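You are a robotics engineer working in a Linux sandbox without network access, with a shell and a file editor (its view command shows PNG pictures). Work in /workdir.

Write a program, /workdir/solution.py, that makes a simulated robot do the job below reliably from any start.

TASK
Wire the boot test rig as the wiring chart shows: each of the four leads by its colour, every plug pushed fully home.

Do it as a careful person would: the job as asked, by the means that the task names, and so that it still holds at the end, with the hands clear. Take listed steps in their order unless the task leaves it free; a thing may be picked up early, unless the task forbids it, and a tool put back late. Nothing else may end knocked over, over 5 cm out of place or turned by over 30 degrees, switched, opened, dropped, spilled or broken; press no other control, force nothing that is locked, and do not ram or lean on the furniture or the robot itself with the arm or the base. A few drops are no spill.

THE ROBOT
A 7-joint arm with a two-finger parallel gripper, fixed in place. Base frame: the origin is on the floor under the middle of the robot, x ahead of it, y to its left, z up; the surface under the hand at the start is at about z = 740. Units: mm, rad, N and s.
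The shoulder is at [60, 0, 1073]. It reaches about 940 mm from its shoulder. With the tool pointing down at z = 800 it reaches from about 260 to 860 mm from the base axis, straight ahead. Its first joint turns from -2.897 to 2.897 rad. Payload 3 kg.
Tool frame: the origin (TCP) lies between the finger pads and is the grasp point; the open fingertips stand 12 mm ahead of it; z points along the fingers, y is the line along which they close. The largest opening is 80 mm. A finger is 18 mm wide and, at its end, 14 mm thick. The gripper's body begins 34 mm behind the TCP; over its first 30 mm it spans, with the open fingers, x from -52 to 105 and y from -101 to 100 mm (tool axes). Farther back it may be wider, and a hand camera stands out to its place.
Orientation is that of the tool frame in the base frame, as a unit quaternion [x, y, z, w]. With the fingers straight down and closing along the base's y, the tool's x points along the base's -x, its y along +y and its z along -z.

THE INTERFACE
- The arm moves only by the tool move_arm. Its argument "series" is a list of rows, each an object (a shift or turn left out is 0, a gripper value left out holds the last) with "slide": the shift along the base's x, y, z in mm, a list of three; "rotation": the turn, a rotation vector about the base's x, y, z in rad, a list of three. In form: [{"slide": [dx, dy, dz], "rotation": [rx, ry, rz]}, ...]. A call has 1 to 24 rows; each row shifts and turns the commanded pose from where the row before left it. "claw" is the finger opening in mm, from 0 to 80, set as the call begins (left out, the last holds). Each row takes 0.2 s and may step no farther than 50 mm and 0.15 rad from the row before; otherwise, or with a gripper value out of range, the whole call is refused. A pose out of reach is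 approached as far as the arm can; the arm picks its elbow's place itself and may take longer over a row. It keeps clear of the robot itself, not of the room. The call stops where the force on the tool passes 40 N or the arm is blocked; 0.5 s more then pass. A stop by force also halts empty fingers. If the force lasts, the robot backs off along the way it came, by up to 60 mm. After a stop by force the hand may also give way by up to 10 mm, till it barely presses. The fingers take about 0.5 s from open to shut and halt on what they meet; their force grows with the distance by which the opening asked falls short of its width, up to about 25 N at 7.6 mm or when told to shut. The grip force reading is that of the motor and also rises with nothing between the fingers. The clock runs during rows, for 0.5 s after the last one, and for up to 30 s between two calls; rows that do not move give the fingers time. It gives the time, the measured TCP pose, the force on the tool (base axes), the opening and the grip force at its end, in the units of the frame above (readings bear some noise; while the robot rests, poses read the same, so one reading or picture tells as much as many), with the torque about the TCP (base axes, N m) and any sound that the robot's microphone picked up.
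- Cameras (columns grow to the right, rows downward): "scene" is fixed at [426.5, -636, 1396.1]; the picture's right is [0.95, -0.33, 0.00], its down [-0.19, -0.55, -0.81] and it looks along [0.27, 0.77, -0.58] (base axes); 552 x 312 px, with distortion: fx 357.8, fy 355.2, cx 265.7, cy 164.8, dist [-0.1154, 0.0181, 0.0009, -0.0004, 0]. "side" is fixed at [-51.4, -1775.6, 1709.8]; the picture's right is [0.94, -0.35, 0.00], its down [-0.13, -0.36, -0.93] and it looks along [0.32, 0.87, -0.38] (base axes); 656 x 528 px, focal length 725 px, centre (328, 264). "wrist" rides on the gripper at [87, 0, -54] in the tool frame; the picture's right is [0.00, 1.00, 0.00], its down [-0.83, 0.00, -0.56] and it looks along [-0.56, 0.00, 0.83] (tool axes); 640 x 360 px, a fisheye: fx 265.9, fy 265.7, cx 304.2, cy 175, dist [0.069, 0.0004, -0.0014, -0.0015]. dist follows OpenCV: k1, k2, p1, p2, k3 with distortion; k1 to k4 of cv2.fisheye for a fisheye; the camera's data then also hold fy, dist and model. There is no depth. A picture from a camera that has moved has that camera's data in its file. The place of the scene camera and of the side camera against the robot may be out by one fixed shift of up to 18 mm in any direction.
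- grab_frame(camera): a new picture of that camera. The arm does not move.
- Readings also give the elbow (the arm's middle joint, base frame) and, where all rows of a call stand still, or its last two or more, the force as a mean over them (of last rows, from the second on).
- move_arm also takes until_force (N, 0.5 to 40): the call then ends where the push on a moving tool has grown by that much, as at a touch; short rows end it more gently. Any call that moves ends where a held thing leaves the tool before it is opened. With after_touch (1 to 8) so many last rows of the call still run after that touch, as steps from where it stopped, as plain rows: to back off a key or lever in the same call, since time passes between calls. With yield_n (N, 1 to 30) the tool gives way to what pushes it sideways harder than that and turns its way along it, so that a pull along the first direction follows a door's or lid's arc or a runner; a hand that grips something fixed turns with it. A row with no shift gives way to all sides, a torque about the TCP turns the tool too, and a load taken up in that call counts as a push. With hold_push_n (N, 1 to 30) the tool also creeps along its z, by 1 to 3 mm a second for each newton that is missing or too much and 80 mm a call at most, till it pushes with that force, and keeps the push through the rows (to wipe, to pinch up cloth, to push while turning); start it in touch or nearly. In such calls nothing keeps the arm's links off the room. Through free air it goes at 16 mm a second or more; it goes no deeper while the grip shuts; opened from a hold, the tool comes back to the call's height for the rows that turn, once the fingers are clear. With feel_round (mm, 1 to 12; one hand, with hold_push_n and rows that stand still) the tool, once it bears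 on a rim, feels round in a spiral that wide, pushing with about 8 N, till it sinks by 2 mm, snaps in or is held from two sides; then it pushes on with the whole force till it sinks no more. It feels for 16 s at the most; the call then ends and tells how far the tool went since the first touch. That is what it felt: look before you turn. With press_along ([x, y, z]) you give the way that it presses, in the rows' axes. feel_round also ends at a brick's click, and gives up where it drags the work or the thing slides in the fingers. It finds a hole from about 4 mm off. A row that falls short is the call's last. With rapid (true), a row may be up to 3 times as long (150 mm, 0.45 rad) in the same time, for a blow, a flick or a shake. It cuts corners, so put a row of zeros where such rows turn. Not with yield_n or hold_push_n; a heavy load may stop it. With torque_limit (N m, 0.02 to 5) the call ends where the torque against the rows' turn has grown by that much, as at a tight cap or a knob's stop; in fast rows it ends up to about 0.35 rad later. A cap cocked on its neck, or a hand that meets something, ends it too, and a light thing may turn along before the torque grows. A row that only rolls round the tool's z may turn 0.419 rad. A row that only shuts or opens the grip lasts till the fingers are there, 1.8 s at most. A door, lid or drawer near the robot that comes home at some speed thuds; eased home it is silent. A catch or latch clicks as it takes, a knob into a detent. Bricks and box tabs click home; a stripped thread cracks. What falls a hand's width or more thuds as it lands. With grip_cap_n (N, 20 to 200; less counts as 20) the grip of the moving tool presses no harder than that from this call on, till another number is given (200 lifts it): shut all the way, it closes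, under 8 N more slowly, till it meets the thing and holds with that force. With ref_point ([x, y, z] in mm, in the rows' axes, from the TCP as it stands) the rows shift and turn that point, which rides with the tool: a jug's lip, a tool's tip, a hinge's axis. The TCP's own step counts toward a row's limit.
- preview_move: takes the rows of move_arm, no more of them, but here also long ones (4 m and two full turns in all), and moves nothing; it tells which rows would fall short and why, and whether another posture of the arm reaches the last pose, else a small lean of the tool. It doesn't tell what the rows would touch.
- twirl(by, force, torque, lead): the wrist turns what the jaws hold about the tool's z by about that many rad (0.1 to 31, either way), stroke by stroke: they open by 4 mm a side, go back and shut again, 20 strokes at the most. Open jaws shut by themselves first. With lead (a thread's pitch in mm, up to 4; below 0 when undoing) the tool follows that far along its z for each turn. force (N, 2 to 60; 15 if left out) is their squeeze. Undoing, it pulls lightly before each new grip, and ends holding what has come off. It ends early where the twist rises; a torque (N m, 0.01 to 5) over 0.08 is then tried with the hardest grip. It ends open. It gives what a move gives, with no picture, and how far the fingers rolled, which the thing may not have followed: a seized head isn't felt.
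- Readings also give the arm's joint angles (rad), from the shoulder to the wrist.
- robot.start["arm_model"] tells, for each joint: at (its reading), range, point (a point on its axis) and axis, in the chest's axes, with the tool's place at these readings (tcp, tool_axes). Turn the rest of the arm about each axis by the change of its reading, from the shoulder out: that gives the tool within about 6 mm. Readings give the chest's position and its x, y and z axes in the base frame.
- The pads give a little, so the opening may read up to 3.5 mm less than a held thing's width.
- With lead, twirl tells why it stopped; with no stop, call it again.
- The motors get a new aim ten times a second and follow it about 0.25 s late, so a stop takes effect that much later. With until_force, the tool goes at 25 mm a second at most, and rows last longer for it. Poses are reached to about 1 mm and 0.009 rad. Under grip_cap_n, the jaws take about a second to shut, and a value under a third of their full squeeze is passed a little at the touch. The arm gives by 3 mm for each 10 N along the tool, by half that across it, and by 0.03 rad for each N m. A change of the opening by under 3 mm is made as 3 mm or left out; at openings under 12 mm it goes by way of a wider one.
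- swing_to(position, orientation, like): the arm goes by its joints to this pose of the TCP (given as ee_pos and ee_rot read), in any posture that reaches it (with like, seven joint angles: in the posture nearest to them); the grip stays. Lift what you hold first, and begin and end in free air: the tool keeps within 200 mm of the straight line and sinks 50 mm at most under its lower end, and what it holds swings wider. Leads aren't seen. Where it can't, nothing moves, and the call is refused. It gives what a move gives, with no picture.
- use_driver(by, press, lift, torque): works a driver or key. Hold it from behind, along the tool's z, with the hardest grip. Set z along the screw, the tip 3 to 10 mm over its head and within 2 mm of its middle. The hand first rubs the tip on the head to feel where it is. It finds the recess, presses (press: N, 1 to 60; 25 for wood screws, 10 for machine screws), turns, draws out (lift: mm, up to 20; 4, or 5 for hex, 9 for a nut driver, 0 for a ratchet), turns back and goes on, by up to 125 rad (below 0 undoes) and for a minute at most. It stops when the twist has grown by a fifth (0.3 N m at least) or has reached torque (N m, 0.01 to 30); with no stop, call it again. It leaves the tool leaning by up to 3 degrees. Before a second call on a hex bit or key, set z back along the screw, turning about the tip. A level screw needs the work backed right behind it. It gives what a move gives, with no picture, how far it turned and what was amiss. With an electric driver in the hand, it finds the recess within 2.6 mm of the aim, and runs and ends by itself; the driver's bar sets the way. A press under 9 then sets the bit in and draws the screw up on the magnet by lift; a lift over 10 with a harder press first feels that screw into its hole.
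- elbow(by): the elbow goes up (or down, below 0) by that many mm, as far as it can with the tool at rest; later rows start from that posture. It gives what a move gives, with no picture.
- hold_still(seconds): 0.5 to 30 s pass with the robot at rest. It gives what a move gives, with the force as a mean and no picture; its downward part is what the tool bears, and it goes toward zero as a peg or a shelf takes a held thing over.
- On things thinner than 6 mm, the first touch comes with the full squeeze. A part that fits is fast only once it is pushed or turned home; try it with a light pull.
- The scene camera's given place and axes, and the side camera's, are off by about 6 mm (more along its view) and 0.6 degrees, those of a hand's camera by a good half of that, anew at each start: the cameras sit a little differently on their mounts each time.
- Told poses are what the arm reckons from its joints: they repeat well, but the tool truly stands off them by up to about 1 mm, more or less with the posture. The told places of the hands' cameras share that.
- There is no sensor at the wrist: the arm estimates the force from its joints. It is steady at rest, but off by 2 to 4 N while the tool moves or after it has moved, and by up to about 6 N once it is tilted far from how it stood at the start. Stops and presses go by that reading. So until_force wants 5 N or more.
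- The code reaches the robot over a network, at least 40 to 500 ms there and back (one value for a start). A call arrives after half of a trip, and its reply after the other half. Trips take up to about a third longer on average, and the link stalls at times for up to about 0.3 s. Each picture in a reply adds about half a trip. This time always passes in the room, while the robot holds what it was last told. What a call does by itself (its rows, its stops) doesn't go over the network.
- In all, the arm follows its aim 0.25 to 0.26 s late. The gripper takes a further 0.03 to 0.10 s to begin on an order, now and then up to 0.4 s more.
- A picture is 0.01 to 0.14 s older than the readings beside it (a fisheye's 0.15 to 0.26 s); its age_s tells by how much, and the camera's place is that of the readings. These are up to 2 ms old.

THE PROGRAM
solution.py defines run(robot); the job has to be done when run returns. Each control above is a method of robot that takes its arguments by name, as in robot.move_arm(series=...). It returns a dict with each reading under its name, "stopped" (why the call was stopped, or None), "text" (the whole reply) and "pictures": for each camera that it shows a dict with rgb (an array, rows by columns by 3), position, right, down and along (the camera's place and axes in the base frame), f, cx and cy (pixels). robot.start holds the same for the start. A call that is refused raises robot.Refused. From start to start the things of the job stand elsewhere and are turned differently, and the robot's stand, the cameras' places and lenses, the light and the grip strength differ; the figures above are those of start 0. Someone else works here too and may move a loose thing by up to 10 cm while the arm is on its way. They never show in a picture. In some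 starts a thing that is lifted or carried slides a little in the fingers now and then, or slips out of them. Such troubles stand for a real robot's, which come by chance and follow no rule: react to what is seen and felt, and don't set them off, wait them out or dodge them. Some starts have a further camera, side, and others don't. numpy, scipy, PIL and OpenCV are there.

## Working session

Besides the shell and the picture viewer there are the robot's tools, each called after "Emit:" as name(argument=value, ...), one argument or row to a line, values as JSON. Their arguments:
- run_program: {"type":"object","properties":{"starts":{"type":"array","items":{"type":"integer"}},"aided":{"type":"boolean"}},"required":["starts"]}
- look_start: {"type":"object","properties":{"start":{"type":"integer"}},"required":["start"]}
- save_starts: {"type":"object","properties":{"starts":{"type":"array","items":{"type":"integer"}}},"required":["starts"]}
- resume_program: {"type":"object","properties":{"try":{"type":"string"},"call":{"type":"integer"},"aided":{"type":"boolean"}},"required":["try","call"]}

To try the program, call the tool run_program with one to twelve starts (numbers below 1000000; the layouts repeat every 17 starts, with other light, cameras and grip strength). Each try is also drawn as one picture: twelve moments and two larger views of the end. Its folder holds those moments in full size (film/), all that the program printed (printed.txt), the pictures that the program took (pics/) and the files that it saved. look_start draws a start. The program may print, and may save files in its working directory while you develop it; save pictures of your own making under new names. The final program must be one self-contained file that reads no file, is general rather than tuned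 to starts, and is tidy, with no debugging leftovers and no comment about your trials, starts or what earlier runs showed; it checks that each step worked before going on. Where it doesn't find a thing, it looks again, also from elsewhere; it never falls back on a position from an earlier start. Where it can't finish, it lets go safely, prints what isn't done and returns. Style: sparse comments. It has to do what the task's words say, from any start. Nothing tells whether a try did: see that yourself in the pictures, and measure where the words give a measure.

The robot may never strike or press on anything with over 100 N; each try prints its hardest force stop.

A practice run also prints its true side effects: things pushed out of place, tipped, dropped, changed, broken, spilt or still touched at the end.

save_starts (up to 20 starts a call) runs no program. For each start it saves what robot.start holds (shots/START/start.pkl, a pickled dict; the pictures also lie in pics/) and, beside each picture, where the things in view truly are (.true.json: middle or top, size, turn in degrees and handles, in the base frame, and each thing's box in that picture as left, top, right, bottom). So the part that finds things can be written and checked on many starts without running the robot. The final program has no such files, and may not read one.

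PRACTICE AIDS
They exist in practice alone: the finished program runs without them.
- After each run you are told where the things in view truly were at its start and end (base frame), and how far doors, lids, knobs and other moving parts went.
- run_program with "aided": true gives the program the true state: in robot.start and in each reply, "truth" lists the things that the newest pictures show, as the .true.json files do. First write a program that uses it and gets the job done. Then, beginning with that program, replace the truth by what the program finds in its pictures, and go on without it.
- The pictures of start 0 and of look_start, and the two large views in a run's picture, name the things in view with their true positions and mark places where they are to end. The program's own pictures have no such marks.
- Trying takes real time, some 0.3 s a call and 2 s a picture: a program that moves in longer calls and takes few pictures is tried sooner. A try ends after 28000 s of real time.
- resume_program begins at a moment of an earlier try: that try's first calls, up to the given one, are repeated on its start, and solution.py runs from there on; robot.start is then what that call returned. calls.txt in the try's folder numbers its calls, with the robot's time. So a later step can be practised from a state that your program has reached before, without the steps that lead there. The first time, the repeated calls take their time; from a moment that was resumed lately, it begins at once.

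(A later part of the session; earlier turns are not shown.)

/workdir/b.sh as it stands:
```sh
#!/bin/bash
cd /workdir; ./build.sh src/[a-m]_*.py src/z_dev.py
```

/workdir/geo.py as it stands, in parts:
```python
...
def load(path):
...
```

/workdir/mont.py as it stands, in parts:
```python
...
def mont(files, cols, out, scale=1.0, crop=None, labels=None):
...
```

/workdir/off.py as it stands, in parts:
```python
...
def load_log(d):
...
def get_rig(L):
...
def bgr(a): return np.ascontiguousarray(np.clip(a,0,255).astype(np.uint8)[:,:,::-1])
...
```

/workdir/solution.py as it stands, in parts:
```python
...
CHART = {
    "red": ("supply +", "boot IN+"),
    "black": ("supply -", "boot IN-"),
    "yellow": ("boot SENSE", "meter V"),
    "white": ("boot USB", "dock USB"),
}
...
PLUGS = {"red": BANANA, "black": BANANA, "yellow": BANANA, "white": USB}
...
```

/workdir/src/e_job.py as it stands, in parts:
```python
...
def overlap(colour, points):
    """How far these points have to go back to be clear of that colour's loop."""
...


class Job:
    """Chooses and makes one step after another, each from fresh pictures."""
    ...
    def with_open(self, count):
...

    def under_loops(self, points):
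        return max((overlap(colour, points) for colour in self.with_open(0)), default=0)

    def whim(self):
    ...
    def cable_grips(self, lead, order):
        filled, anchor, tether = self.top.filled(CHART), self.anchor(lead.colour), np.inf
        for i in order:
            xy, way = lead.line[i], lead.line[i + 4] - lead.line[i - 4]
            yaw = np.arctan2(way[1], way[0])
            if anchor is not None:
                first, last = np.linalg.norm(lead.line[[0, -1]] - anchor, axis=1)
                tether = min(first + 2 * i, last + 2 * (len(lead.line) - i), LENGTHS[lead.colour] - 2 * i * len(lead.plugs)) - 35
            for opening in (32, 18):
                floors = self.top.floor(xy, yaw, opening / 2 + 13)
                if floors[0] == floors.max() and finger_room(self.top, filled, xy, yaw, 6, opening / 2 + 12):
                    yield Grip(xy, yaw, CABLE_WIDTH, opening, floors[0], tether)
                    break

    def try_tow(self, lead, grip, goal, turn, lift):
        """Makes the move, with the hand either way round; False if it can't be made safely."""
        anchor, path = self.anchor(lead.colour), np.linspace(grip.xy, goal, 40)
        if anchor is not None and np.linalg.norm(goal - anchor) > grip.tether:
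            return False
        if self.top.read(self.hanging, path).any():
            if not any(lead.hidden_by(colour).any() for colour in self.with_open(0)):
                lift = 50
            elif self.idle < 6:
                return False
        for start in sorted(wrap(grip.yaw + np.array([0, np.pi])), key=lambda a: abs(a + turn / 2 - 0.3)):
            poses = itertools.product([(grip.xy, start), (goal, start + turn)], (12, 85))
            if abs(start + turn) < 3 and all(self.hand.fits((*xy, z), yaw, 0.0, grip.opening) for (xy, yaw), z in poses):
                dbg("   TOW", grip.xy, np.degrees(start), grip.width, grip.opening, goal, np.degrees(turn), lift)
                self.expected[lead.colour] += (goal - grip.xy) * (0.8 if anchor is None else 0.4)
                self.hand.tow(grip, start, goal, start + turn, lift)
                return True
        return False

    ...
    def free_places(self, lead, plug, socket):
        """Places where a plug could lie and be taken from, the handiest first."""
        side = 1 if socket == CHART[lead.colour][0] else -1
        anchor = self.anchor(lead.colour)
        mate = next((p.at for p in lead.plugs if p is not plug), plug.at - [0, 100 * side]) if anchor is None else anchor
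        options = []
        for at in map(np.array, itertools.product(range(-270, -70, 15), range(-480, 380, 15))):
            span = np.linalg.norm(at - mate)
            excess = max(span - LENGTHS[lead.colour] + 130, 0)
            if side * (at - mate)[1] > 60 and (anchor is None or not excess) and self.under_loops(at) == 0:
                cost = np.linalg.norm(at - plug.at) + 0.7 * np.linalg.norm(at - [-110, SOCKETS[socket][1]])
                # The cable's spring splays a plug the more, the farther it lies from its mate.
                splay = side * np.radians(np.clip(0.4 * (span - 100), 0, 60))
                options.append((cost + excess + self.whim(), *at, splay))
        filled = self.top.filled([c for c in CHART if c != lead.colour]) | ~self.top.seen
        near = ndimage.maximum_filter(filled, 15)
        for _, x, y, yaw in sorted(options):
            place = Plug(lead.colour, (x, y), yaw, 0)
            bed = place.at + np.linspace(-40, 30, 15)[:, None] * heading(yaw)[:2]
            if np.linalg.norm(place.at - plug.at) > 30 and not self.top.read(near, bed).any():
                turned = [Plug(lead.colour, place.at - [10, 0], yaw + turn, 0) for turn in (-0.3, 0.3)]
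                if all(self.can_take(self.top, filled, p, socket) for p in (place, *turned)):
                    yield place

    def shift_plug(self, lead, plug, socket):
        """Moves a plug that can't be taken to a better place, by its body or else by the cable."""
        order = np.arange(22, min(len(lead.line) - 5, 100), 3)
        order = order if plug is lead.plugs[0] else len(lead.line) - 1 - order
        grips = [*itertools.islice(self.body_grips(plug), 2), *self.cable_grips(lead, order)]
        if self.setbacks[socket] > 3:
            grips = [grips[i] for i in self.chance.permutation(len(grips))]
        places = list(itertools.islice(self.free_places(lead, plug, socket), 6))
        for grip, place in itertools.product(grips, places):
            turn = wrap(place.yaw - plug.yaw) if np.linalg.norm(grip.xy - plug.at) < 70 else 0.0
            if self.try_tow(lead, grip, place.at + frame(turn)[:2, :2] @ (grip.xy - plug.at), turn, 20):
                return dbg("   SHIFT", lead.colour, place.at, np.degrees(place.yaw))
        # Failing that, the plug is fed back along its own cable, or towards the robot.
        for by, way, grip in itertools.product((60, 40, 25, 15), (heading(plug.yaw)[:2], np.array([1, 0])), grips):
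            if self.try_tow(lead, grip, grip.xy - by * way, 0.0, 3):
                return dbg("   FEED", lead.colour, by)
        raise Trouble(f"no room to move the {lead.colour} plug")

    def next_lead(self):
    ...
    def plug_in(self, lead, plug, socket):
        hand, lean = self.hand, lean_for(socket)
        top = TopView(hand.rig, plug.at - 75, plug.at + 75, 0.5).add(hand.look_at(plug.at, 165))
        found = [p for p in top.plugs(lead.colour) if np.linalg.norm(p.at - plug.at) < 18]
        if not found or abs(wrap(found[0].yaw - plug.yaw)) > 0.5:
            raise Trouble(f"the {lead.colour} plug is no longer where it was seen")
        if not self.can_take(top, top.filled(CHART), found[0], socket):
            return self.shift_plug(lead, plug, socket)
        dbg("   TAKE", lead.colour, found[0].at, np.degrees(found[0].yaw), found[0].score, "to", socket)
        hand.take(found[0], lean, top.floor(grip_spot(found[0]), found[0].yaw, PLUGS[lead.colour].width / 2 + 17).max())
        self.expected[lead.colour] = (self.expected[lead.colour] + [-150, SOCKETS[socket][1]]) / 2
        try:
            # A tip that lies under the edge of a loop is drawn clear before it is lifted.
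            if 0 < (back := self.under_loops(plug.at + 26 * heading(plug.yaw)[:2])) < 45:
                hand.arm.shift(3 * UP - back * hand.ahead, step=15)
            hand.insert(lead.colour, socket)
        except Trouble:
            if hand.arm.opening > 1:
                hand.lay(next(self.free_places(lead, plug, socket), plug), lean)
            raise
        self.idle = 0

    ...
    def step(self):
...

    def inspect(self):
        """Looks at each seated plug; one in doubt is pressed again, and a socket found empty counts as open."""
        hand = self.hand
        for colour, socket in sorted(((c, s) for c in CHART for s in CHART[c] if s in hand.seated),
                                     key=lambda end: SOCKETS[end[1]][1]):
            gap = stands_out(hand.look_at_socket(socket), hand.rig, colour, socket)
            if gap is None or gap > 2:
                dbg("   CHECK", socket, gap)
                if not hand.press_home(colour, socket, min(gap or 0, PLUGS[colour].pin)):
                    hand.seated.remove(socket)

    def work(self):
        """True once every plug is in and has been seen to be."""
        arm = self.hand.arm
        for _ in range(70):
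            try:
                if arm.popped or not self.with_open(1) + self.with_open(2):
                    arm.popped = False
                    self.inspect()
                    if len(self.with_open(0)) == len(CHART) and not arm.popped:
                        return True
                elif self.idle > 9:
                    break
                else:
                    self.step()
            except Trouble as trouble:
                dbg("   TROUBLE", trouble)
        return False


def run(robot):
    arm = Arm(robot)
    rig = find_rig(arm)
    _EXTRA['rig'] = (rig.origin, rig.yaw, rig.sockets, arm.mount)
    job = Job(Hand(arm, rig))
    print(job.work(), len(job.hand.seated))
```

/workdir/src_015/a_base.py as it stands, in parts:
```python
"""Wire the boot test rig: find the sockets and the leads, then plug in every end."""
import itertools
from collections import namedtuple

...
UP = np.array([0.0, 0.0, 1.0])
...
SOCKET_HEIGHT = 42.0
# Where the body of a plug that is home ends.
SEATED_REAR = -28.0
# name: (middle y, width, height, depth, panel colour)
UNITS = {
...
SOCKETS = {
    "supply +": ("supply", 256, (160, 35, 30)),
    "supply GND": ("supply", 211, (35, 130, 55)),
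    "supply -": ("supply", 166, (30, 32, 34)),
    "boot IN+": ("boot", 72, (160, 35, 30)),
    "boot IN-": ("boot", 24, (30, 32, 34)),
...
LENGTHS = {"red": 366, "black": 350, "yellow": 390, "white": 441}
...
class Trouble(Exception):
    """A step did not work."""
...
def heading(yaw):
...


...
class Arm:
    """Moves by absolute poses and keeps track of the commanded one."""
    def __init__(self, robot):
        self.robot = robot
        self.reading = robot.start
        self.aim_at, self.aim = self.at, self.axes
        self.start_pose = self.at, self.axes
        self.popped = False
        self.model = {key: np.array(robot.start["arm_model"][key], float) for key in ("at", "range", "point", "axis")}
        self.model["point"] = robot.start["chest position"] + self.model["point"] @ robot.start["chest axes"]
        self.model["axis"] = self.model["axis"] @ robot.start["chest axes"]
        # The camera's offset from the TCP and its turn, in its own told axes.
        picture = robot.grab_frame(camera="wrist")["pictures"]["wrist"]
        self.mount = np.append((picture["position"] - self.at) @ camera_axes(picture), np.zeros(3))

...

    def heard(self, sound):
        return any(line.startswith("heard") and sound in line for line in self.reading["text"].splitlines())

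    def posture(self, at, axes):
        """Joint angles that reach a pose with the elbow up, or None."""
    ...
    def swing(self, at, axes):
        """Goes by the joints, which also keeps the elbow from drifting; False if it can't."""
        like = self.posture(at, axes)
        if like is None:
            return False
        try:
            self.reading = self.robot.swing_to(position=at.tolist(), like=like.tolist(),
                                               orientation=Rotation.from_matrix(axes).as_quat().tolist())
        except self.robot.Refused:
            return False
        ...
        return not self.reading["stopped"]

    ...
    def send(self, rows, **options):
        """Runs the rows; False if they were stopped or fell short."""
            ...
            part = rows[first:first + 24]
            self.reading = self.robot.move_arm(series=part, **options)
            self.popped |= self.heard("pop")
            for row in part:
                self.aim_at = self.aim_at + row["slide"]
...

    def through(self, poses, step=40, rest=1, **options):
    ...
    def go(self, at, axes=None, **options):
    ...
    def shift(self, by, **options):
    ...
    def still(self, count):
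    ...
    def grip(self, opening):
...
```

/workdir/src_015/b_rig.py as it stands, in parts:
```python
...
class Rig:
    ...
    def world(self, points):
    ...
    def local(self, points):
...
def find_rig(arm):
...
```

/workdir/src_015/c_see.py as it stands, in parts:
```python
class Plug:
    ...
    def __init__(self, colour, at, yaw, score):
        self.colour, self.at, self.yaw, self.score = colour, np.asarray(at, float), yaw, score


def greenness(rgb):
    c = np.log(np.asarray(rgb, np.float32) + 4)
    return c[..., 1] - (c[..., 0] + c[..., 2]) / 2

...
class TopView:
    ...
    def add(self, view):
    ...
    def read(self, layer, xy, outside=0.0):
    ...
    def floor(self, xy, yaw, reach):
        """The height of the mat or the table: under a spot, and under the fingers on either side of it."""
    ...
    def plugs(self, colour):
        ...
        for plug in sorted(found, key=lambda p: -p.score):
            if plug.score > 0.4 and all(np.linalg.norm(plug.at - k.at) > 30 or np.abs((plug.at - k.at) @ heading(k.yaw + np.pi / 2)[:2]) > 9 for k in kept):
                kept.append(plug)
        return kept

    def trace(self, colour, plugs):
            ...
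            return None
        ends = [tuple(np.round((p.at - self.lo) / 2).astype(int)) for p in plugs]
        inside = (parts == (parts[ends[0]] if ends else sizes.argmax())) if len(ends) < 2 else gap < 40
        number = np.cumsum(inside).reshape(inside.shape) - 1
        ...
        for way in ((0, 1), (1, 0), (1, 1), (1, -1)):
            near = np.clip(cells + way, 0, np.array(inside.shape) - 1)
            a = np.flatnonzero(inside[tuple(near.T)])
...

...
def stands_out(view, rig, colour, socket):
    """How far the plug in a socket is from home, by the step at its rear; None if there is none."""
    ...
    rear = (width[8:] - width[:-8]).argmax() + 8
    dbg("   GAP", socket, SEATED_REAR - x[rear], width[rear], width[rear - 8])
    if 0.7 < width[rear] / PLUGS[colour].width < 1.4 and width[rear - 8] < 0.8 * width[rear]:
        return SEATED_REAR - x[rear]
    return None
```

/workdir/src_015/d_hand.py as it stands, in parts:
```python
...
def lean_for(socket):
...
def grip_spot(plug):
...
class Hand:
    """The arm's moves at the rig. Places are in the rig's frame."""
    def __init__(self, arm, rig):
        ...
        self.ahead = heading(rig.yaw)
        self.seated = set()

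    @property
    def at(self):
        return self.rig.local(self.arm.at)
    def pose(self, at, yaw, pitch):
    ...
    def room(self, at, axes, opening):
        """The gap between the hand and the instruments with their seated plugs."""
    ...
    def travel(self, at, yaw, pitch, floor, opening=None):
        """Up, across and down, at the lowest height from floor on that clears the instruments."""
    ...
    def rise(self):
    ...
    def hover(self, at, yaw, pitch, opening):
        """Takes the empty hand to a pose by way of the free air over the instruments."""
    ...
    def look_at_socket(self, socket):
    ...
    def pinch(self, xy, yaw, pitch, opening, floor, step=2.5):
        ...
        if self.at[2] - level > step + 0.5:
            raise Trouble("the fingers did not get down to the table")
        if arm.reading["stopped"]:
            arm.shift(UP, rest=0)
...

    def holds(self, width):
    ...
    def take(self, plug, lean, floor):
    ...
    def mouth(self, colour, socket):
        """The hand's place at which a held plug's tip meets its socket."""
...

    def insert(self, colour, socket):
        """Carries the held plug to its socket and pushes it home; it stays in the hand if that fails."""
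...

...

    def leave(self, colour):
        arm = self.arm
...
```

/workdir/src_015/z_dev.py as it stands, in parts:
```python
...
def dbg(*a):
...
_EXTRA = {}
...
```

Emit:
resume_program(
  try="015_start7",
  call=117,
  aided=true,
)

```text
start 7: the program ran to its end; ended at 240 s after 23 calls; force stops 0; side effects: rig black lead b is still touched; picture: runs/021_start7/film.png
truly, at the start (base frame, mm): red lead middle [572.0, 326.0, 745.0]; red plug middle [673.0, 383.0, 747.0], turned -93.0 degrees; red plug middle [663.0, 254.0, 747.0], turned -95.0 degrees; black lead middle [505.0, 529.0, 744.0]; black plug middle [611.0, 555.0, 747.0], turned -107.0 degrees; black plug middle [579.0, 449.0, 747.0], turned -107.0 degrees; yellow lead middle [582.0, -2.0, 744.0]; yellow plug middle [706.0, -2.0, 747.0], turned -127.0 degrees; yellow plug middle [615.0, -121.0, 747.0], turned -127.0 degrees; white lead middle [580.0, 210.0, 744.0]; white plug middle [672.0, 320.0, 746.0], turned -84.0 degrees; white plug middle [692.0, 121.0, 746.0], turned -84.0 degrees
truly, at the end (base frame, mm): red lead middle [628.0, 419.0, 768.0]; red plug middle [717.0, 510.0, 784.0], turned -90.0 degrees; red plug middle [717.0, 327.0, 784.0], turned -90.0 degrees; black lead middle [571.0, 332.0, 757.0]; black plug middle [584.0, 471.0, 748.0], turned -23.0 degrees; black plug middle [693.0, 279.0, 784.0], turned -90.0 degrees; yellow lead middle [407.0, 86.0, 744.0]; yellow plug middle [526.0, 74.0, 748.0], turned -127.0 degrees; yellow plug middle [454.0, -14.0, 745.0], turned -118.0 degrees; white lead middle [454.0, 223.0, 743.0]; white plug middle [570.0, 352.0, 746.0], turned -67.0 degrees; white plug middle [532.0, 122.0, 747.0],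 turned -87.0 degrees
```

```bash
cd /workdir && grep -hv '^      ' runs/020_*/out.txt runs/021_*/out.txt | cut -c1-200
```

```text
start [683.9 -67.  793.8] [-1.3, 1.2, 0.9] False [([695.0, -67.0, 785.0], -90.0, 90)] None
pushed [701.9 -67.  793.4] [-4.1, 0.1, 0.2] False [([713.0, -67.0, 784.0], -90.0, 89)] stopped in row 14: the force on the tool changed b
rocked [706.8 -67.1 794.4] [-23.3, 2.5, 7.2] True [([717.0, -67.0, 785.0], -90.0, 88)] None
back [683.5 -67.3 793.7] [-1.9, 1.4, -0.2] False [([694.0, -67.0, 784.0], -91.0, 87)] None
pushed [694.4 -67.1 794.2] [-0.4, 0.9, 0.6] False [([705.0, -67.0, 784.0], -91.0, 87)] stopped in row 10: the force on the tool changed b
rocked [707.  -66.9 795. ] [-23.5, 0.7, 6.5] True [([717.0, -67.0, 785.0], -90.0, 87)] None
back [690.2 -67.4 793.3] [-1.9, -0.5, -0.6] False [([700.0, -68.0, 783.0], -90.0, 86)] None
pushed [693.7 -66.9 792.5] [-1.5, 0.1, 0.2] False [([704.0, -67.0, 782.0], -90.0, 86)] stopped in row 7: the force on the tool changed by
rocked [693.7 -67.  791.2] [-25.1, 0.5, 5.1] False [([704.0, -67.0, 782.0], -90.0, 87)] None
back [683.9 -66.4 794.3] [-2.8, 0.2, 0.4] False [([694.0, -67.0, 785.0], -90.0, 89)] None
real 97.52 cpu 0.63
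start [681.7 279.9 793.1] [-0.2, -0.3, -0.5] False [([694.0, 279.0, 783.0], -90.0, 92)] None
pushed [700.9 280.2 792.9] [-2.8, -0.8, -0.7] False [([713.0, 279.0, 783.0], -90.0, 92)] stopped in row 14: the force on the tool changed b
rocked [705.8 280.2 792.3] [-23.7, -5.1, 4.1] True [([717.0, 279.0, 783.0], -91.0, 93)] None
back [681.5 279.3 793. ] [0.5, 0.2, -2.1] False [([693.0, 279.0, 784.0], -90.0, 93)] None
pushed [700.4 279.9 792. ] [-0.8, -0.6, -0.8] False [([712.0, 279.0, 783.0], -90.0, 93)] stopped in row 14: the force on the tool changed b
rocked [706.3 280.1 791.9] [-23.6, -4.0, 3.9] True [([717.0, 279.0, 783.0], -90.0, 93)] None
back [682.  279.5 793.2] [0.4, -0.4, -0.9] False [([693.0, 279.0, 783.0], -90.0, 92)] None
pushed [701.3 280.  792.7] [-2.2, 0.4, -0.6] False [([713.0, 279.0, 783.0], -90.0, 92)] stopped in row 14: the force on the tool changed b
rocked [706.8 280.1 792.7] [-22.2, -2.9, 3.9] True [([717.0, 279.0, 783.0], -90.0, 93)] None
back [682.2 279.5 793.3] [0.7, 0.3, -0.2] False [([693.0, 279.0, 784.0], -90.0, 92)] None
real 94.6 cpu 0.64
```

```bash
cd /workdir && ./b.sh && python3 - <<'E'
from t9 import *
import solution as S
rig=S.Rig((730,155,742),0.0)
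h=S.Hand(None,rig)
for c in S.CHART:
    for s in S.CHART[c]:
        at=h.mouth(c,s)+[S.PLUGS[c].pin+1,0,0]
        m=rig.local(rig.sockets[s])
        out=[]
        for d in (0,0.03,0.045,-0.045):
            p=m+S.Rotation.from_rotvec([0,d,0]).apply(at-m)
            out.append(round(float(h.room(*h.pose(p,0,S.lean_for(s)-d),S.PLUGS[c].width)),1))
        print(s,out)
E
ls shots | head -40; ls v | head -80
```

```text
supply + [2.8, 0.5, 0.3, 6.3]
boot IN+ [6.0, 3.7, 2.6, 9.5]
supply - [2.8, 0.5, 0.3, 6.3]
boot IN- [9.5, 8.1, 7.4, 11.7]
boot SENSE [9.5, 8.1, 7.4, 11.7]
meter V [3.6, 3.0, 2.7, 4.7]
boot USB [9.5, 8.1, 7.4, 11.7]
dock USB [9.5, 8.1, 7.4, 11.7]
0
1
10
11
12
13
14
15
16
2
3
4
5
6
7
8
9
a.png
b.png
c.png
d.png
o0.png
o1.png
o2.png
tv.png
```

View /workdir/start0/pics/000_scene.png

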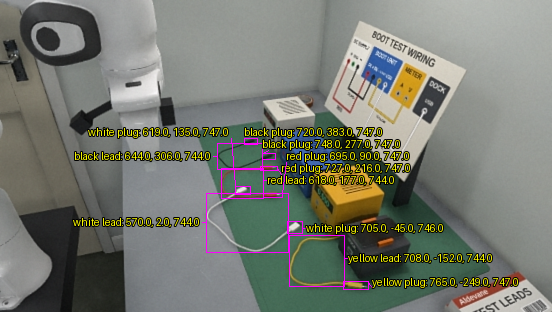

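```bash
cd /workdir && python3 - <<'E'
from t9 import *
import pickle
ims=[];lab=[]
for s in range(17):
    st=pickle.load(open(f'shots/{s}/start.pkl','rb')); p=st['pictures']['scene']
    d=(glob.glob(f'runs/015_start{s}')+glob.glob(f'runs/014_start{s}'))[0]
    rig=get_rig(load_log(d))
    ys=np.arange(260,-330,-2.0); zs=np.arange(400,90,-2.0)
    Z,Y=np.meshgrid(zs,ys,indexing='ij'); P=rig.world(np.stack([185+0.2*(Z-100),Y,Z],-1))
    R=np.array([p['right'],p['down'],p['along']]).T
    q=(P-np.array(p['position']))@R
    K=np.array([[p['f'],0,p['cx']],[0,p.get('fy',p['f']),p['cy']],[0,0,1.]])
    uv=cv2.projectPoints(q.reshape(-1,3),np.zeros(3),np.zeros(3),K,np.array(p.get('dist',[0]*5),float))[0].reshape(*q.shape[:2],2)
    ims.append(bgr(cv2.remap(np.asarray(p['rgb'],np.float32),uv.astype(np.float32),None,cv2.INTER_CUBIC))); lab.append(str(s))
mont(ims,4,'v/tv.png',1.0,labels=lab)
E
```

```text
(no output)
```

View /workdir/v/tv.png

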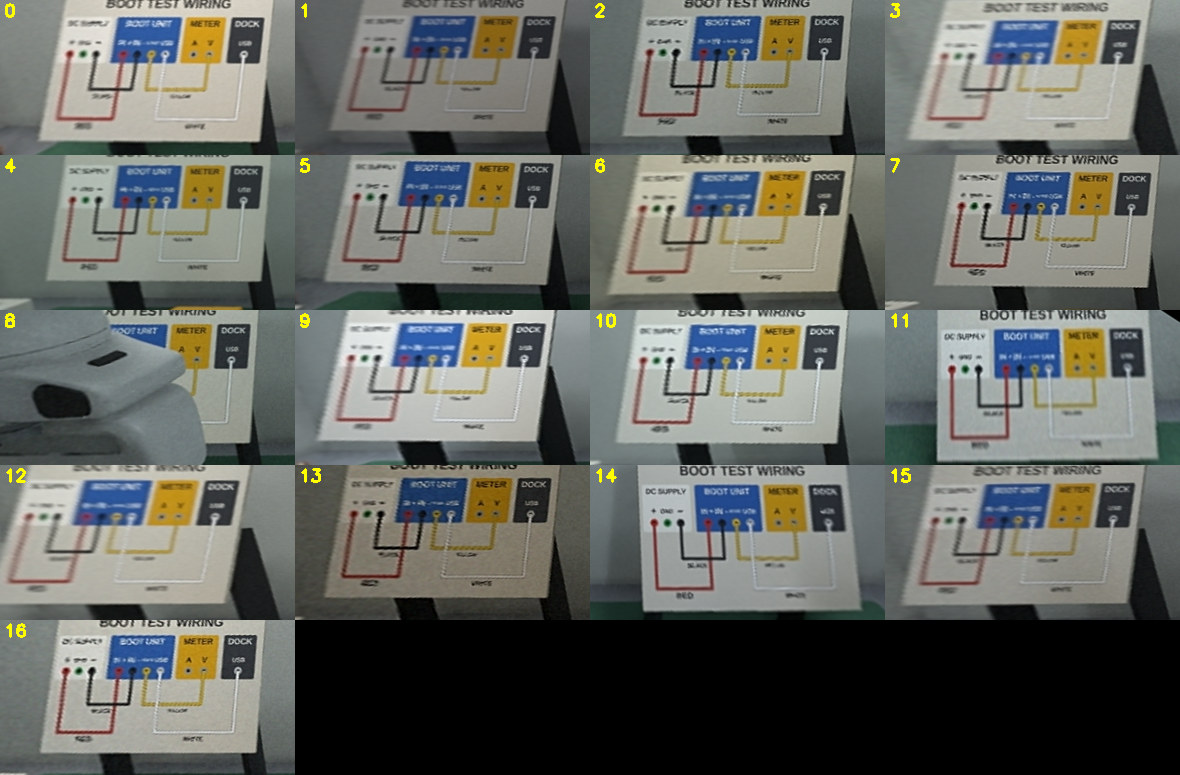

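```bash
cd /workdir && python3 - <<'E'
import re
def sub(path, old, new, n=1):
    s=open(path).read()
    assert s.count(old)>=1, (path, old)
    assert n is None or s.count(old)==n, (path, old, s.count(old))
    open(path,'w').write(s.replace(old,new))
A,C,D,J='src/a_base.py','src/c_see.py','src/d_hand.py','src/e_job.py'
sub(A,'''# Where the body of a plug that is home ends.
SEATED_REAR = -28.0
''','')
sub(A,'''        self.popped = False
''','''        # A snap is a plug going home, a pop one coming out.
        self.sounds = set()
''')
sub(A,'''    def heard(self, sound):
        return any(line.startswith("heard") and sound in line for line in self.reading["text"].splitlines())

''','''    def take_in(self, reply):
        self.reading = reply
        heard = " ".join(line for line in reply["text"].splitlines() if line.startswith("heard"))
        self.sounds |= {sound for sound in ("snap", "pop") if sound in heard}

''')
sub(A,'''            self.reading = self.robot.swing_to(position=at.tolist(), like=like.tolist(),
                                               orientation=Rotation.from_matrix(axes).as_quat().tolist())
''','''            self.take_in(self.robot.swing_to(position=at.tolist(), like=like.tolist(),
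                                             orientation=Rotation.from_matrix(axes).as_quat().tolist()))
''')
sub(A,'''            self.reading = self.robot.move_arm(series=part, **options)
            self.popped |= self.heard("pop")
''','''            self.take_in(self.robot.move_arm(series=part, **options))
''')
sub(C,'''    dbg("   GAP", socket, SEATED_REAR - x[rear], width[rear], width[rear - 8])
''','''    dbg("   GAP", socket, -x[rear] - PLUGS[colour].length, width[rear], width[rear - 8])
''')
sub(C,'''        return SEATED_REAR - x[rear]''','''        return -x[rear] - PLUGS[colour].length''')
sub(C,'''            if plug.score > 0.4 and all(np.linalg.norm(plug.at - k.at) > 30 or np.abs((plug.at - k.at) @ heading(k.yaw + np.pi / 2)[:2]) > 9 for k in kept):
''','''            if plug.score > 0.4 and not any(other.covers(plug.at) for other in kept):
''')
sub(C,'''        self.colour, self.at, self.yaw, self.score = colour, np.asarray(at, float), yaw, score
''','''        self.colour, self.at, self.yaw, self.score = colour, np.asarray(at, float), yaw, score

    def covers(self, xy):
        offset = xy - self.at
        return np.linalg.norm(offset) <= 30 and abs(offset @ heading(self.yaw + np.pi / 2)[:2]) <= 9
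''')
sub(C,'''        ends = [tuple(np.round((p.at - self.lo) / 2).astype(int)) for p in plugs]
''','''        last_cell = np.array(own.shape) - 1
        ends = [tuple(np.clip(np.round((p.at - self.lo) / 2).astype(int), 0, last_cell)) for p in plugs]
''')
sub(C,'''np.clip(cells + way, 0, np.array(inside.shape) - 1)''','''np.clip(cells + way, 0, last_cell)''')

sub(D,'''        self.seated = set()
''','''        self.seated = set()
        # Spots where the fingers met something on their way down.
        self.balks = []
''')
sub(D,'''            raise Trouble("the fingers did not get down to the table")
''','''            self.balks.append(xy)
            raise Trouble("the fingers did not get down to the table")
''')
s=open(D).read()
i=s.index('    def insert(self'); j=s.index('    def leave(self')
s=s[:i]+'''    def press(self, rows, **options):
        """Runs the rows under a steady push towards the panels, then eases off."""
        arm = self.arm
        arm.send(rows, hold_push_n=24.0, press_along=self.ahead.tolist(), **options)
        arm.aim_at, arm.aim = arm.at, arm.axes
        arm.shift(-1.5 * self.ahead)

    def feel_for(self, socket):
        """Feels round with a plug whose tip has missed the hole."""
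        self.arm.shift(-5 * self.ahead, step=2.5)
        self.press(self.arm.still(3), feel_round=6.0)

    def rock_into(self, socket):
        """Rocks a plug that binds in its socket."""
        nod, wag = 0.022 * heading(self.rig.yaw + np.pi / 2), 0.022 * UP
        turns = [-nod, -nod, nod, nod, nod, -nod, wag, -wag, -wag, wag]
        rows = [{"slide": [0.0] * 3, "rotation": turn.tolist()} for turn in turns]
        self.press(self.arm.still(3) + rows + self.arm.still(2),
                   ref_point=(self.rig.sockets[socket] - self.arm.at).tolist())

    def insert(self, colour, socket):
        """Carries the held plug to its socket and pushes it home; it stays in the hand if that fails."""
        arm, width, mouth = self.arm, PLUGS[colour].width, self.mouth(colour, socket)
        self.travel(mouth - [12, 0, 0], 0.0, lean_for(socket), 72)
        if not self.holds(width):
            raise Trouble(f"the {colour} plug slipped from the fingers")
        arm.sounds.discard("snap")
        arm.shift(36 * self.ahead, step=2, until_force=21.0)
        dbg("   INSERT", colour, socket, "snap" in arm.sounds, self.at - mouth)
        entered = self.at[0] > mouth[0] + 3
        for remedy in (self.rock_into, self.feel_for) if entered else (self.feel_for, self.rock_into):
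            if "snap" not in arm.sounds and self.holds(width):
                remedy(socket)
                dbg("   FEEL", colour, socket, remedy.__name__, "snap" in arm.sounds, self.at - mouth)
        if "snap" not in arm.sounds:
            arm.shift(-25 * self.ahead, step=8)
            raise Trouble(f"the {colour} plug did not go into {socket}")
        self.seated.add(socket)
        self.leave(colour)

    def press_home(self, colour, socket, gap):
        """Takes hold of the plug in a socket and pushes it once more; False if the fingers find none."""
        arm, shape, lean = self.arm, PLUGS[colour], lean_for(socket)
        at = self.mouth(colour, socket) + [shape.pin - gap, 0, 0]
        self.hover(at + [-10, 0, 45], 0.0, lean, shape.width + 12)
        arm.through([(self.rig.world(at + 20 * UP), None), (self.rig.world(at), None)], step=10)
        arm.grip(0)
        found = self.holds(shape.width)
        if found:
            arm.shift(20 * self.ahead, step=1, until_force=21.0)
            self.rock_into(socket)
        self.leave(colour)
        return found

'''+s[j:]
open(D,'w').write(s)

sub(J,'''                tether = min(first + 2 * i, last + 2 * (len(lead.line) - i), LENGTHS[lead.colour] - 2 * i * len(lead.plugs)) - 35
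''','''                left_over = LENGTHS[lead.colour] - 2 * i * len(lead.plugs)
                tether = min(first + 2 * i, last + 2 * (len(lead.line) - i), left_over) - 35
''')
sub(J,'''        if anchor is not None and np.linalg.norm(goal - anchor) > grip.tether:
            return False
''','''        if anchor is not None and np.linalg.norm(goal - anchor) > grip.tether:
            return False
        if any(np.linalg.norm(grip.xy - xy) < 4 for xy in self.hand.balks[-4:]):
            return False
''')
sub(J,'''        mate = next((p.at for p in lead.plugs if p is not plug), plug.at - [0, 100 * side]) if anchor is None else anchor
''','''        loose_mate = next((p.at for p in lead.plugs if p is not plug), plug.at - [0, 100 * side])
        mate = loose_mate if anchor is None else anchor
''')
sub(J,'''                return dbg("   SHIFT", lead.colour, place.at, np.degrees(place.yaw))
''','''                dbg("   SHIFT", lead.colour, place.at, np.degrees(place.yaw))
                return
''')
sub(J,'''                return dbg("   FEED", lead.colour, by)
''','''                dbg("   FEED", lead.colour, by)
                return
''')
sub(J,'''        hand.take(found[0], lean, top.floor(grip_spot(found[0]), found[0].yaw, PLUGS[lead.colour].width / 2 + 17).max())
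''','''        floors = top.floor(grip_spot(found[0]), found[0].yaw, PLUGS[lead.colour].width / 2 + 17)
        hand.take(found[0], lean, floors.max())
''')
s=open(J).read()
i=s.index('    def inspect(self')
s=s[:i]+'''    def inspect(self):
        """Looks at each seated plug; one in doubt is pressed again, and a socket found empty counts as open."""
        hand = self.hand
        seated = [(colour, socket) for colour in CHART for socket in CHART[colour] if socket in hand.seated]
        for colour, socket in sorted(seated, key=lambda end: SOCKETS[end[1]][1]):
            gap = stands_out(hand.look_at_socket(socket), hand.rig, colour, socket)
            if gap is None or gap > 2.5:
                dbg("   CHECK", socket, gap)
                if not hand.press_home(colour, socket, min(gap or 0, PLUGS[colour].pin)):
                    hand.seated.remove(socket)

    def work(self):
        """True once every plug is in and has been seen to be."""
        arm = self.hand.arm
        for _ in range(90):
            try:
                if "pop" in arm.sounds or len(self.with_open(0)) == len(CHART):
                    arm.sounds.discard("pop")
                    self.inspect()
                    if len(self.with_open(0)) == len(CHART) and "pop" not in arm.sounds:
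                        return True
                elif self.idle > 16:
                    break
                else:
                    self.step()
            except (Trouble, arm.robot.Refused) as trouble:
                print(f"Trying again: {trouble}.")
                dbg("   TROUBLE", trouble)
        return False


def run(robot):
    arm = Arm(robot)
    try:
        hand = Hand(arm, find_rig(arm))
    except Trouble as trouble:
        print(f"Not done: no lead is wired, as {trouble}.")
        return
    dbg("RIG", _EXTRA.update(rig=(hand.rig.origin, hand.rig.yaw, hand.rig.sockets, arm.mount)))
    if Job(hand).work():
        print("All four leads are wired.")
        return
    arm.grip(max(arm.opening, 28))
    with contextlib.suppress(Trouble):
        hand.rise()
    missing = [f"{colour} to {socket}" for colour in CHART for socket in CHART[colour] if socket not in hand.seated]
    print("Not done:", ", ".join(missing) or "the last check of the plugs")
'''
open(J,'w').write(s)
sub(A,'import itertools\n','import contextlib\nimport itertools\n')
E
sed -i 's/    def feel_for(self, socket):/    def feel_for(self, _socket):/' src/d_hand.py
cat > final.sh <<'E'
#!/bin/bash
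# final single file: sources without the dbg lines
cd /workdir; python3 - <<'P'
import glob,re
parts=[open(f).read().strip('\n') for f in sorted(glob.glob('src/[a-m]_*.py'))]
s='\n\n\n'.join(parts)+'\n'
s=''.join(l for l in s.splitlines(True) if not re.match(r'\s*dbg\(',l))
assert 'dbg' not in s and '_EXTRA' not in s
open('solution.py','w').write(s)
P
python3 -m py_compile solution.py; awk 'length>120{print FILENAME": "FNR": "length}' solution.py; python3 -m pyflakes solution.py 2>/dev/null; wc -l solution.py
E
chmod +x final.sh; ./final.sh
cat > src/x_jam.py <<'E'
def run(robot):
    arm = Arm(robot)
    y = 155 if arm.at[1] < 0 else 255
    hand = Hand(arm, Rig((730, y, 742), 0.0))
    socket = 'meter V' if y == 155 else 'boot IN-'
    home, axes = arm.at, arm.axes
    for k in range(3):
        arm.sounds.clear()
        arm.shift(36 * hand.ahead, step=2, until_force=21.0)
        dbg('pushed', arm.at, str(arm.sounds))
        if 'snap' not in arm.sounds:
            hand.rock_into(socket)
            dbg('rocked', arm.at, str(arm.sounds), arm.reading['wrist_force'])
        if k < 2:
            arm.shift(-22 * hand.ahead, step=4)
            arm.go(home, axes)
    hand.leave('yellow')
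E
./build.sh src/[a-d]_*.py src/x_jam.py src/z_dev.py
```

```text
solution.py: 1006: 121
1204 solution.py
```

Emit:
resume_program(
  try="015_start14",
  call=241,
)

```text
start 14: the program ran to its end; ended at 496 s after 16 calls; force stops 0; side effects: none; picture: runs/022_start14/film.png
truly, at the start (base frame, mm): red lead middle [588.0, 240.0, 744.0]; red plug middle [685.0, 304.0, 747.0], turned -91.0 degrees; red plug middle [684.0, 174.0, 747.0], turned -91.0 degrees; black lead middle [537.0, 376.0, 744.0]; black plug middle [608.0, 459.0, 747.0], turned -71.0 degrees; black plug middle [643.0, 354.0, 747.0], turned -71.0 degrees; yellow lead middle [501.0, -109.0, 743.0]; yellow plug middle [625.0, -104.0, 747.0], turned -125.0 degrees; yellow plug middle [538.0, -227.0, 747.0], turned -125.0 degrees; white lead middle [521.0, 178.0, 744.0]; white plug middle [647.0, 244.0, 747.0], turned -106.0 degrees; white plug middle [590.0, 53.0, 746.0], turned -107.0 degrees
truly, at the end (base frame, mm): red lead middle [628.0, 319.0, 767.0]; red plug middle [717.0, 410.0, 784.0], turned -90.0 degrees; red plug middle [717.0, 227.0, 784.0], turned -90.0 degrees; black lead middle [627.0, 250.0, 769.0]; black plug middle [717.0, 320.0, 784.0], turned -91.0 degrees; black plug middle [717.0, 179.0, 784.0], turned -90.0 degrees; yellow lead middle [617.0, 46.0, 756.0]; yellow plug middle [717.0, 131.0, 784.0], turned -90.0 degrees; yellow plug middle [703.0, -68.0, 748.0], turned -111.0 degrees; white lead middle [629.0, -50.0, 759.0]; white plug middle [715.0, 83.0, 784.0], turned -90.0 degrees; white plug middle [715.0, -185.0, 784.0], turned -90.0 degrees
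```

Emit:
resume_program(
  try="015_start7",
  call=117,
)

```text
start 7: the program ran to its end; ended at 234 s after 14 calls; force stops 0; side effects: none; picture: runs/023_start7/film.png
truly, at the start (base frame, mm): red lead middle [572.0, 326.0, 745.0]; red plug middle [673.0, 383.0, 747.0], turned -93.0 degrees; red plug middle [663.0, 254.0, 747.0], turned -95.0 degrees; black lead middle [505.0, 529.0, 744.0]; black plug middle [611.0, 555.0, 747.0], turned -107.0 degrees; black plug middle [579.0, 449.0, 747.0], turned -107.0 degrees; yellow lead middle [582.0, -2.0, 744.0]; yellow plug middle [706.0, -2.0, 747.0], turned -127.0 degrees; yellow plug middle [615.0, -121.0, 747.0], turned -127.0 degrees; white lead middle [580.0, 210.0, 744.0]; white plug middle [672.0, 320.0, 746.0], turned -84.0 degrees; white plug middle [692.0, 121.0, 746.0], turned -84.0 degrees
truly, at the end (base frame, mm): red lead middle [628.0, 419.0, 768.0]; red plug middle [717.0, 510.0, 784.0], turned -90.0 degrees; red plug middle [717.0, 327.0, 784.0], turned -90.0 degrees; black lead middle [586.0, 332.0, 758.0]; black plug middle [584.0, 471.0, 747.0], turned -24.0 degrees; black plug middle [717.0, 279.0, 784.0], turned -90.0 degrees; yellow lead middle [407.0, 86.0, 744.0]; yellow plug middle [526.0, 74.0, 748.0], turned -127.0 degrees; yellow plug middle [454.0, -14.0, 745.0], turned -118.0 degrees; white lead middle [454.0, 223.0, 743.0]; white plug middle [570.0, 352.0, 746.0], turned -67.0 degrees; white plug middle [532.0, 122.0, 747.0], turned -87.0 degrees
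```

```bash
cd /workdir && grep -hv '^      ' runs/022_*/out.txt runs/023_*/out.txt | cut -c1-200; tail -7 runs/023_*/out.txt | cut -c1-200
```

```text
pushed [702.3 -66.8 793.5] set()
rocked [706.6 -66.9 794.5] {'snap'} [-19.6, -0.7, 7.0]
pushed [694.7 -66.8 794.5] set()
rocked [707.2 -66.9 795.2] {'snap'} [-19.2, 1.8, 5.0]
pushed [693.3 -66.9 792.6] set()
rocked [693.8 -67.1 791.1] set() [-20.0, 0.5, 2.1]
real 65.82 cpu 0.51
pushed [701.  280.2 792.9] set()
rocked [705.5 280.  792.9] {'snap'} [-19.3, -3.5, 4.2]
pushed [700.6 280.2 792.1] set()
rocked [704.1 280.4 792.6] set() [-20.0, -3.9, 5.2]
pushed [706.  279.9 793.5] {'snap'}
real 63.88 cpu 0.65
      move t 226.4 [688.0, 280.5, 792.8] [-0. 13.  0.] F [0.7, -0.5, -0.1] w 9.5 38.0 False {} [] q [0.5, 0.8, -0.1, 1.8, -0.1, 0.4, 0.5]
      move t 227.4 [681.3, 279.4, 793.5] [ 0. 12.  1.] F [0.8, -0.4, 0.0] w 9.5 37.9 True {} [] q [0.5, 0.7, -0.1, 1.8, -0.1, 0.4, 0.5]
      move t 231.3 [706.0, 279.9, 793.5] [ 0. 11.  0.] F [-2.7, 0.0, 0.4] w 9.5 37.7 False {'until_force': 21.0} ['heard: snap', 'stopped in row 17: the force on the tool changed by as much as was ask
pushed [706.  279.9 793.5] {'snap'}
      move t 232.5 [706.9, 279.4, 793.5] [ 0. 12.  0.] F [-0.8, -0.1, -0.4] w 22.4 0.1 True {'claw': 22.5} [] q [0.5, 0.8, -0.1, 1.7, -0.1, 0.5, 0.5]
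      move t 233.9 [660.7, 279.8, 926.1] [ 0. 12.  0.] F [0.6, 0.1, -1.7] w 22.4 0.1 True {} [] q [0.5, 0.4, -0.1, 1.9, -0.1, 0.6, 0.5]
real 63.88 cpu 0.65
```

```bash
cd /workdir && python3 - <<'E'
def sub(path, old, new):
    s=open(path).read(); assert s.count(old)==1,(old,s.count(old)); open(path,'w').write(s.replace(old,new))
D='src/d_hand.py'
sub(D,'''        nod, wag = 0.022 * heading(self.rig.yaw + np.pi / 2), 0.022 * UP
        turns = [-nod, -nod, nod, nod, nod, -nod, wag, -wag, -wag, wag]
''','''        nod, wag = 0.027 * heading(self.rig.yaw + np.pi / 2), 0.027 * UP
        turns = [-nod, -nod, nod, nod, nod, -nod, wag, -wag, -wag, wag, -nod, nod, nod, -nod]
''')
sub(D,'arm.shift(-1.5 * self.ahead)','arm.shift(-4 * self.ahead)')
sub('src/e_job.py','''        return max((overlap(colour, points) for colour in self.with_open(0)), default=0)
''','''        return max((overlap(colour, points) for colour in self.with_open(0)), default=0)
''')
E
./final.sh; sed -n 1006p solution.py; ./b.sh
```

```text
solution.py: 1006: 121
1204 solution.py
            if abs(start + turn) < 3 and all(self.hand.fits((*xy, z), yaw, 0.0, grip.opening) for (xy, yaw), z in poses):
```

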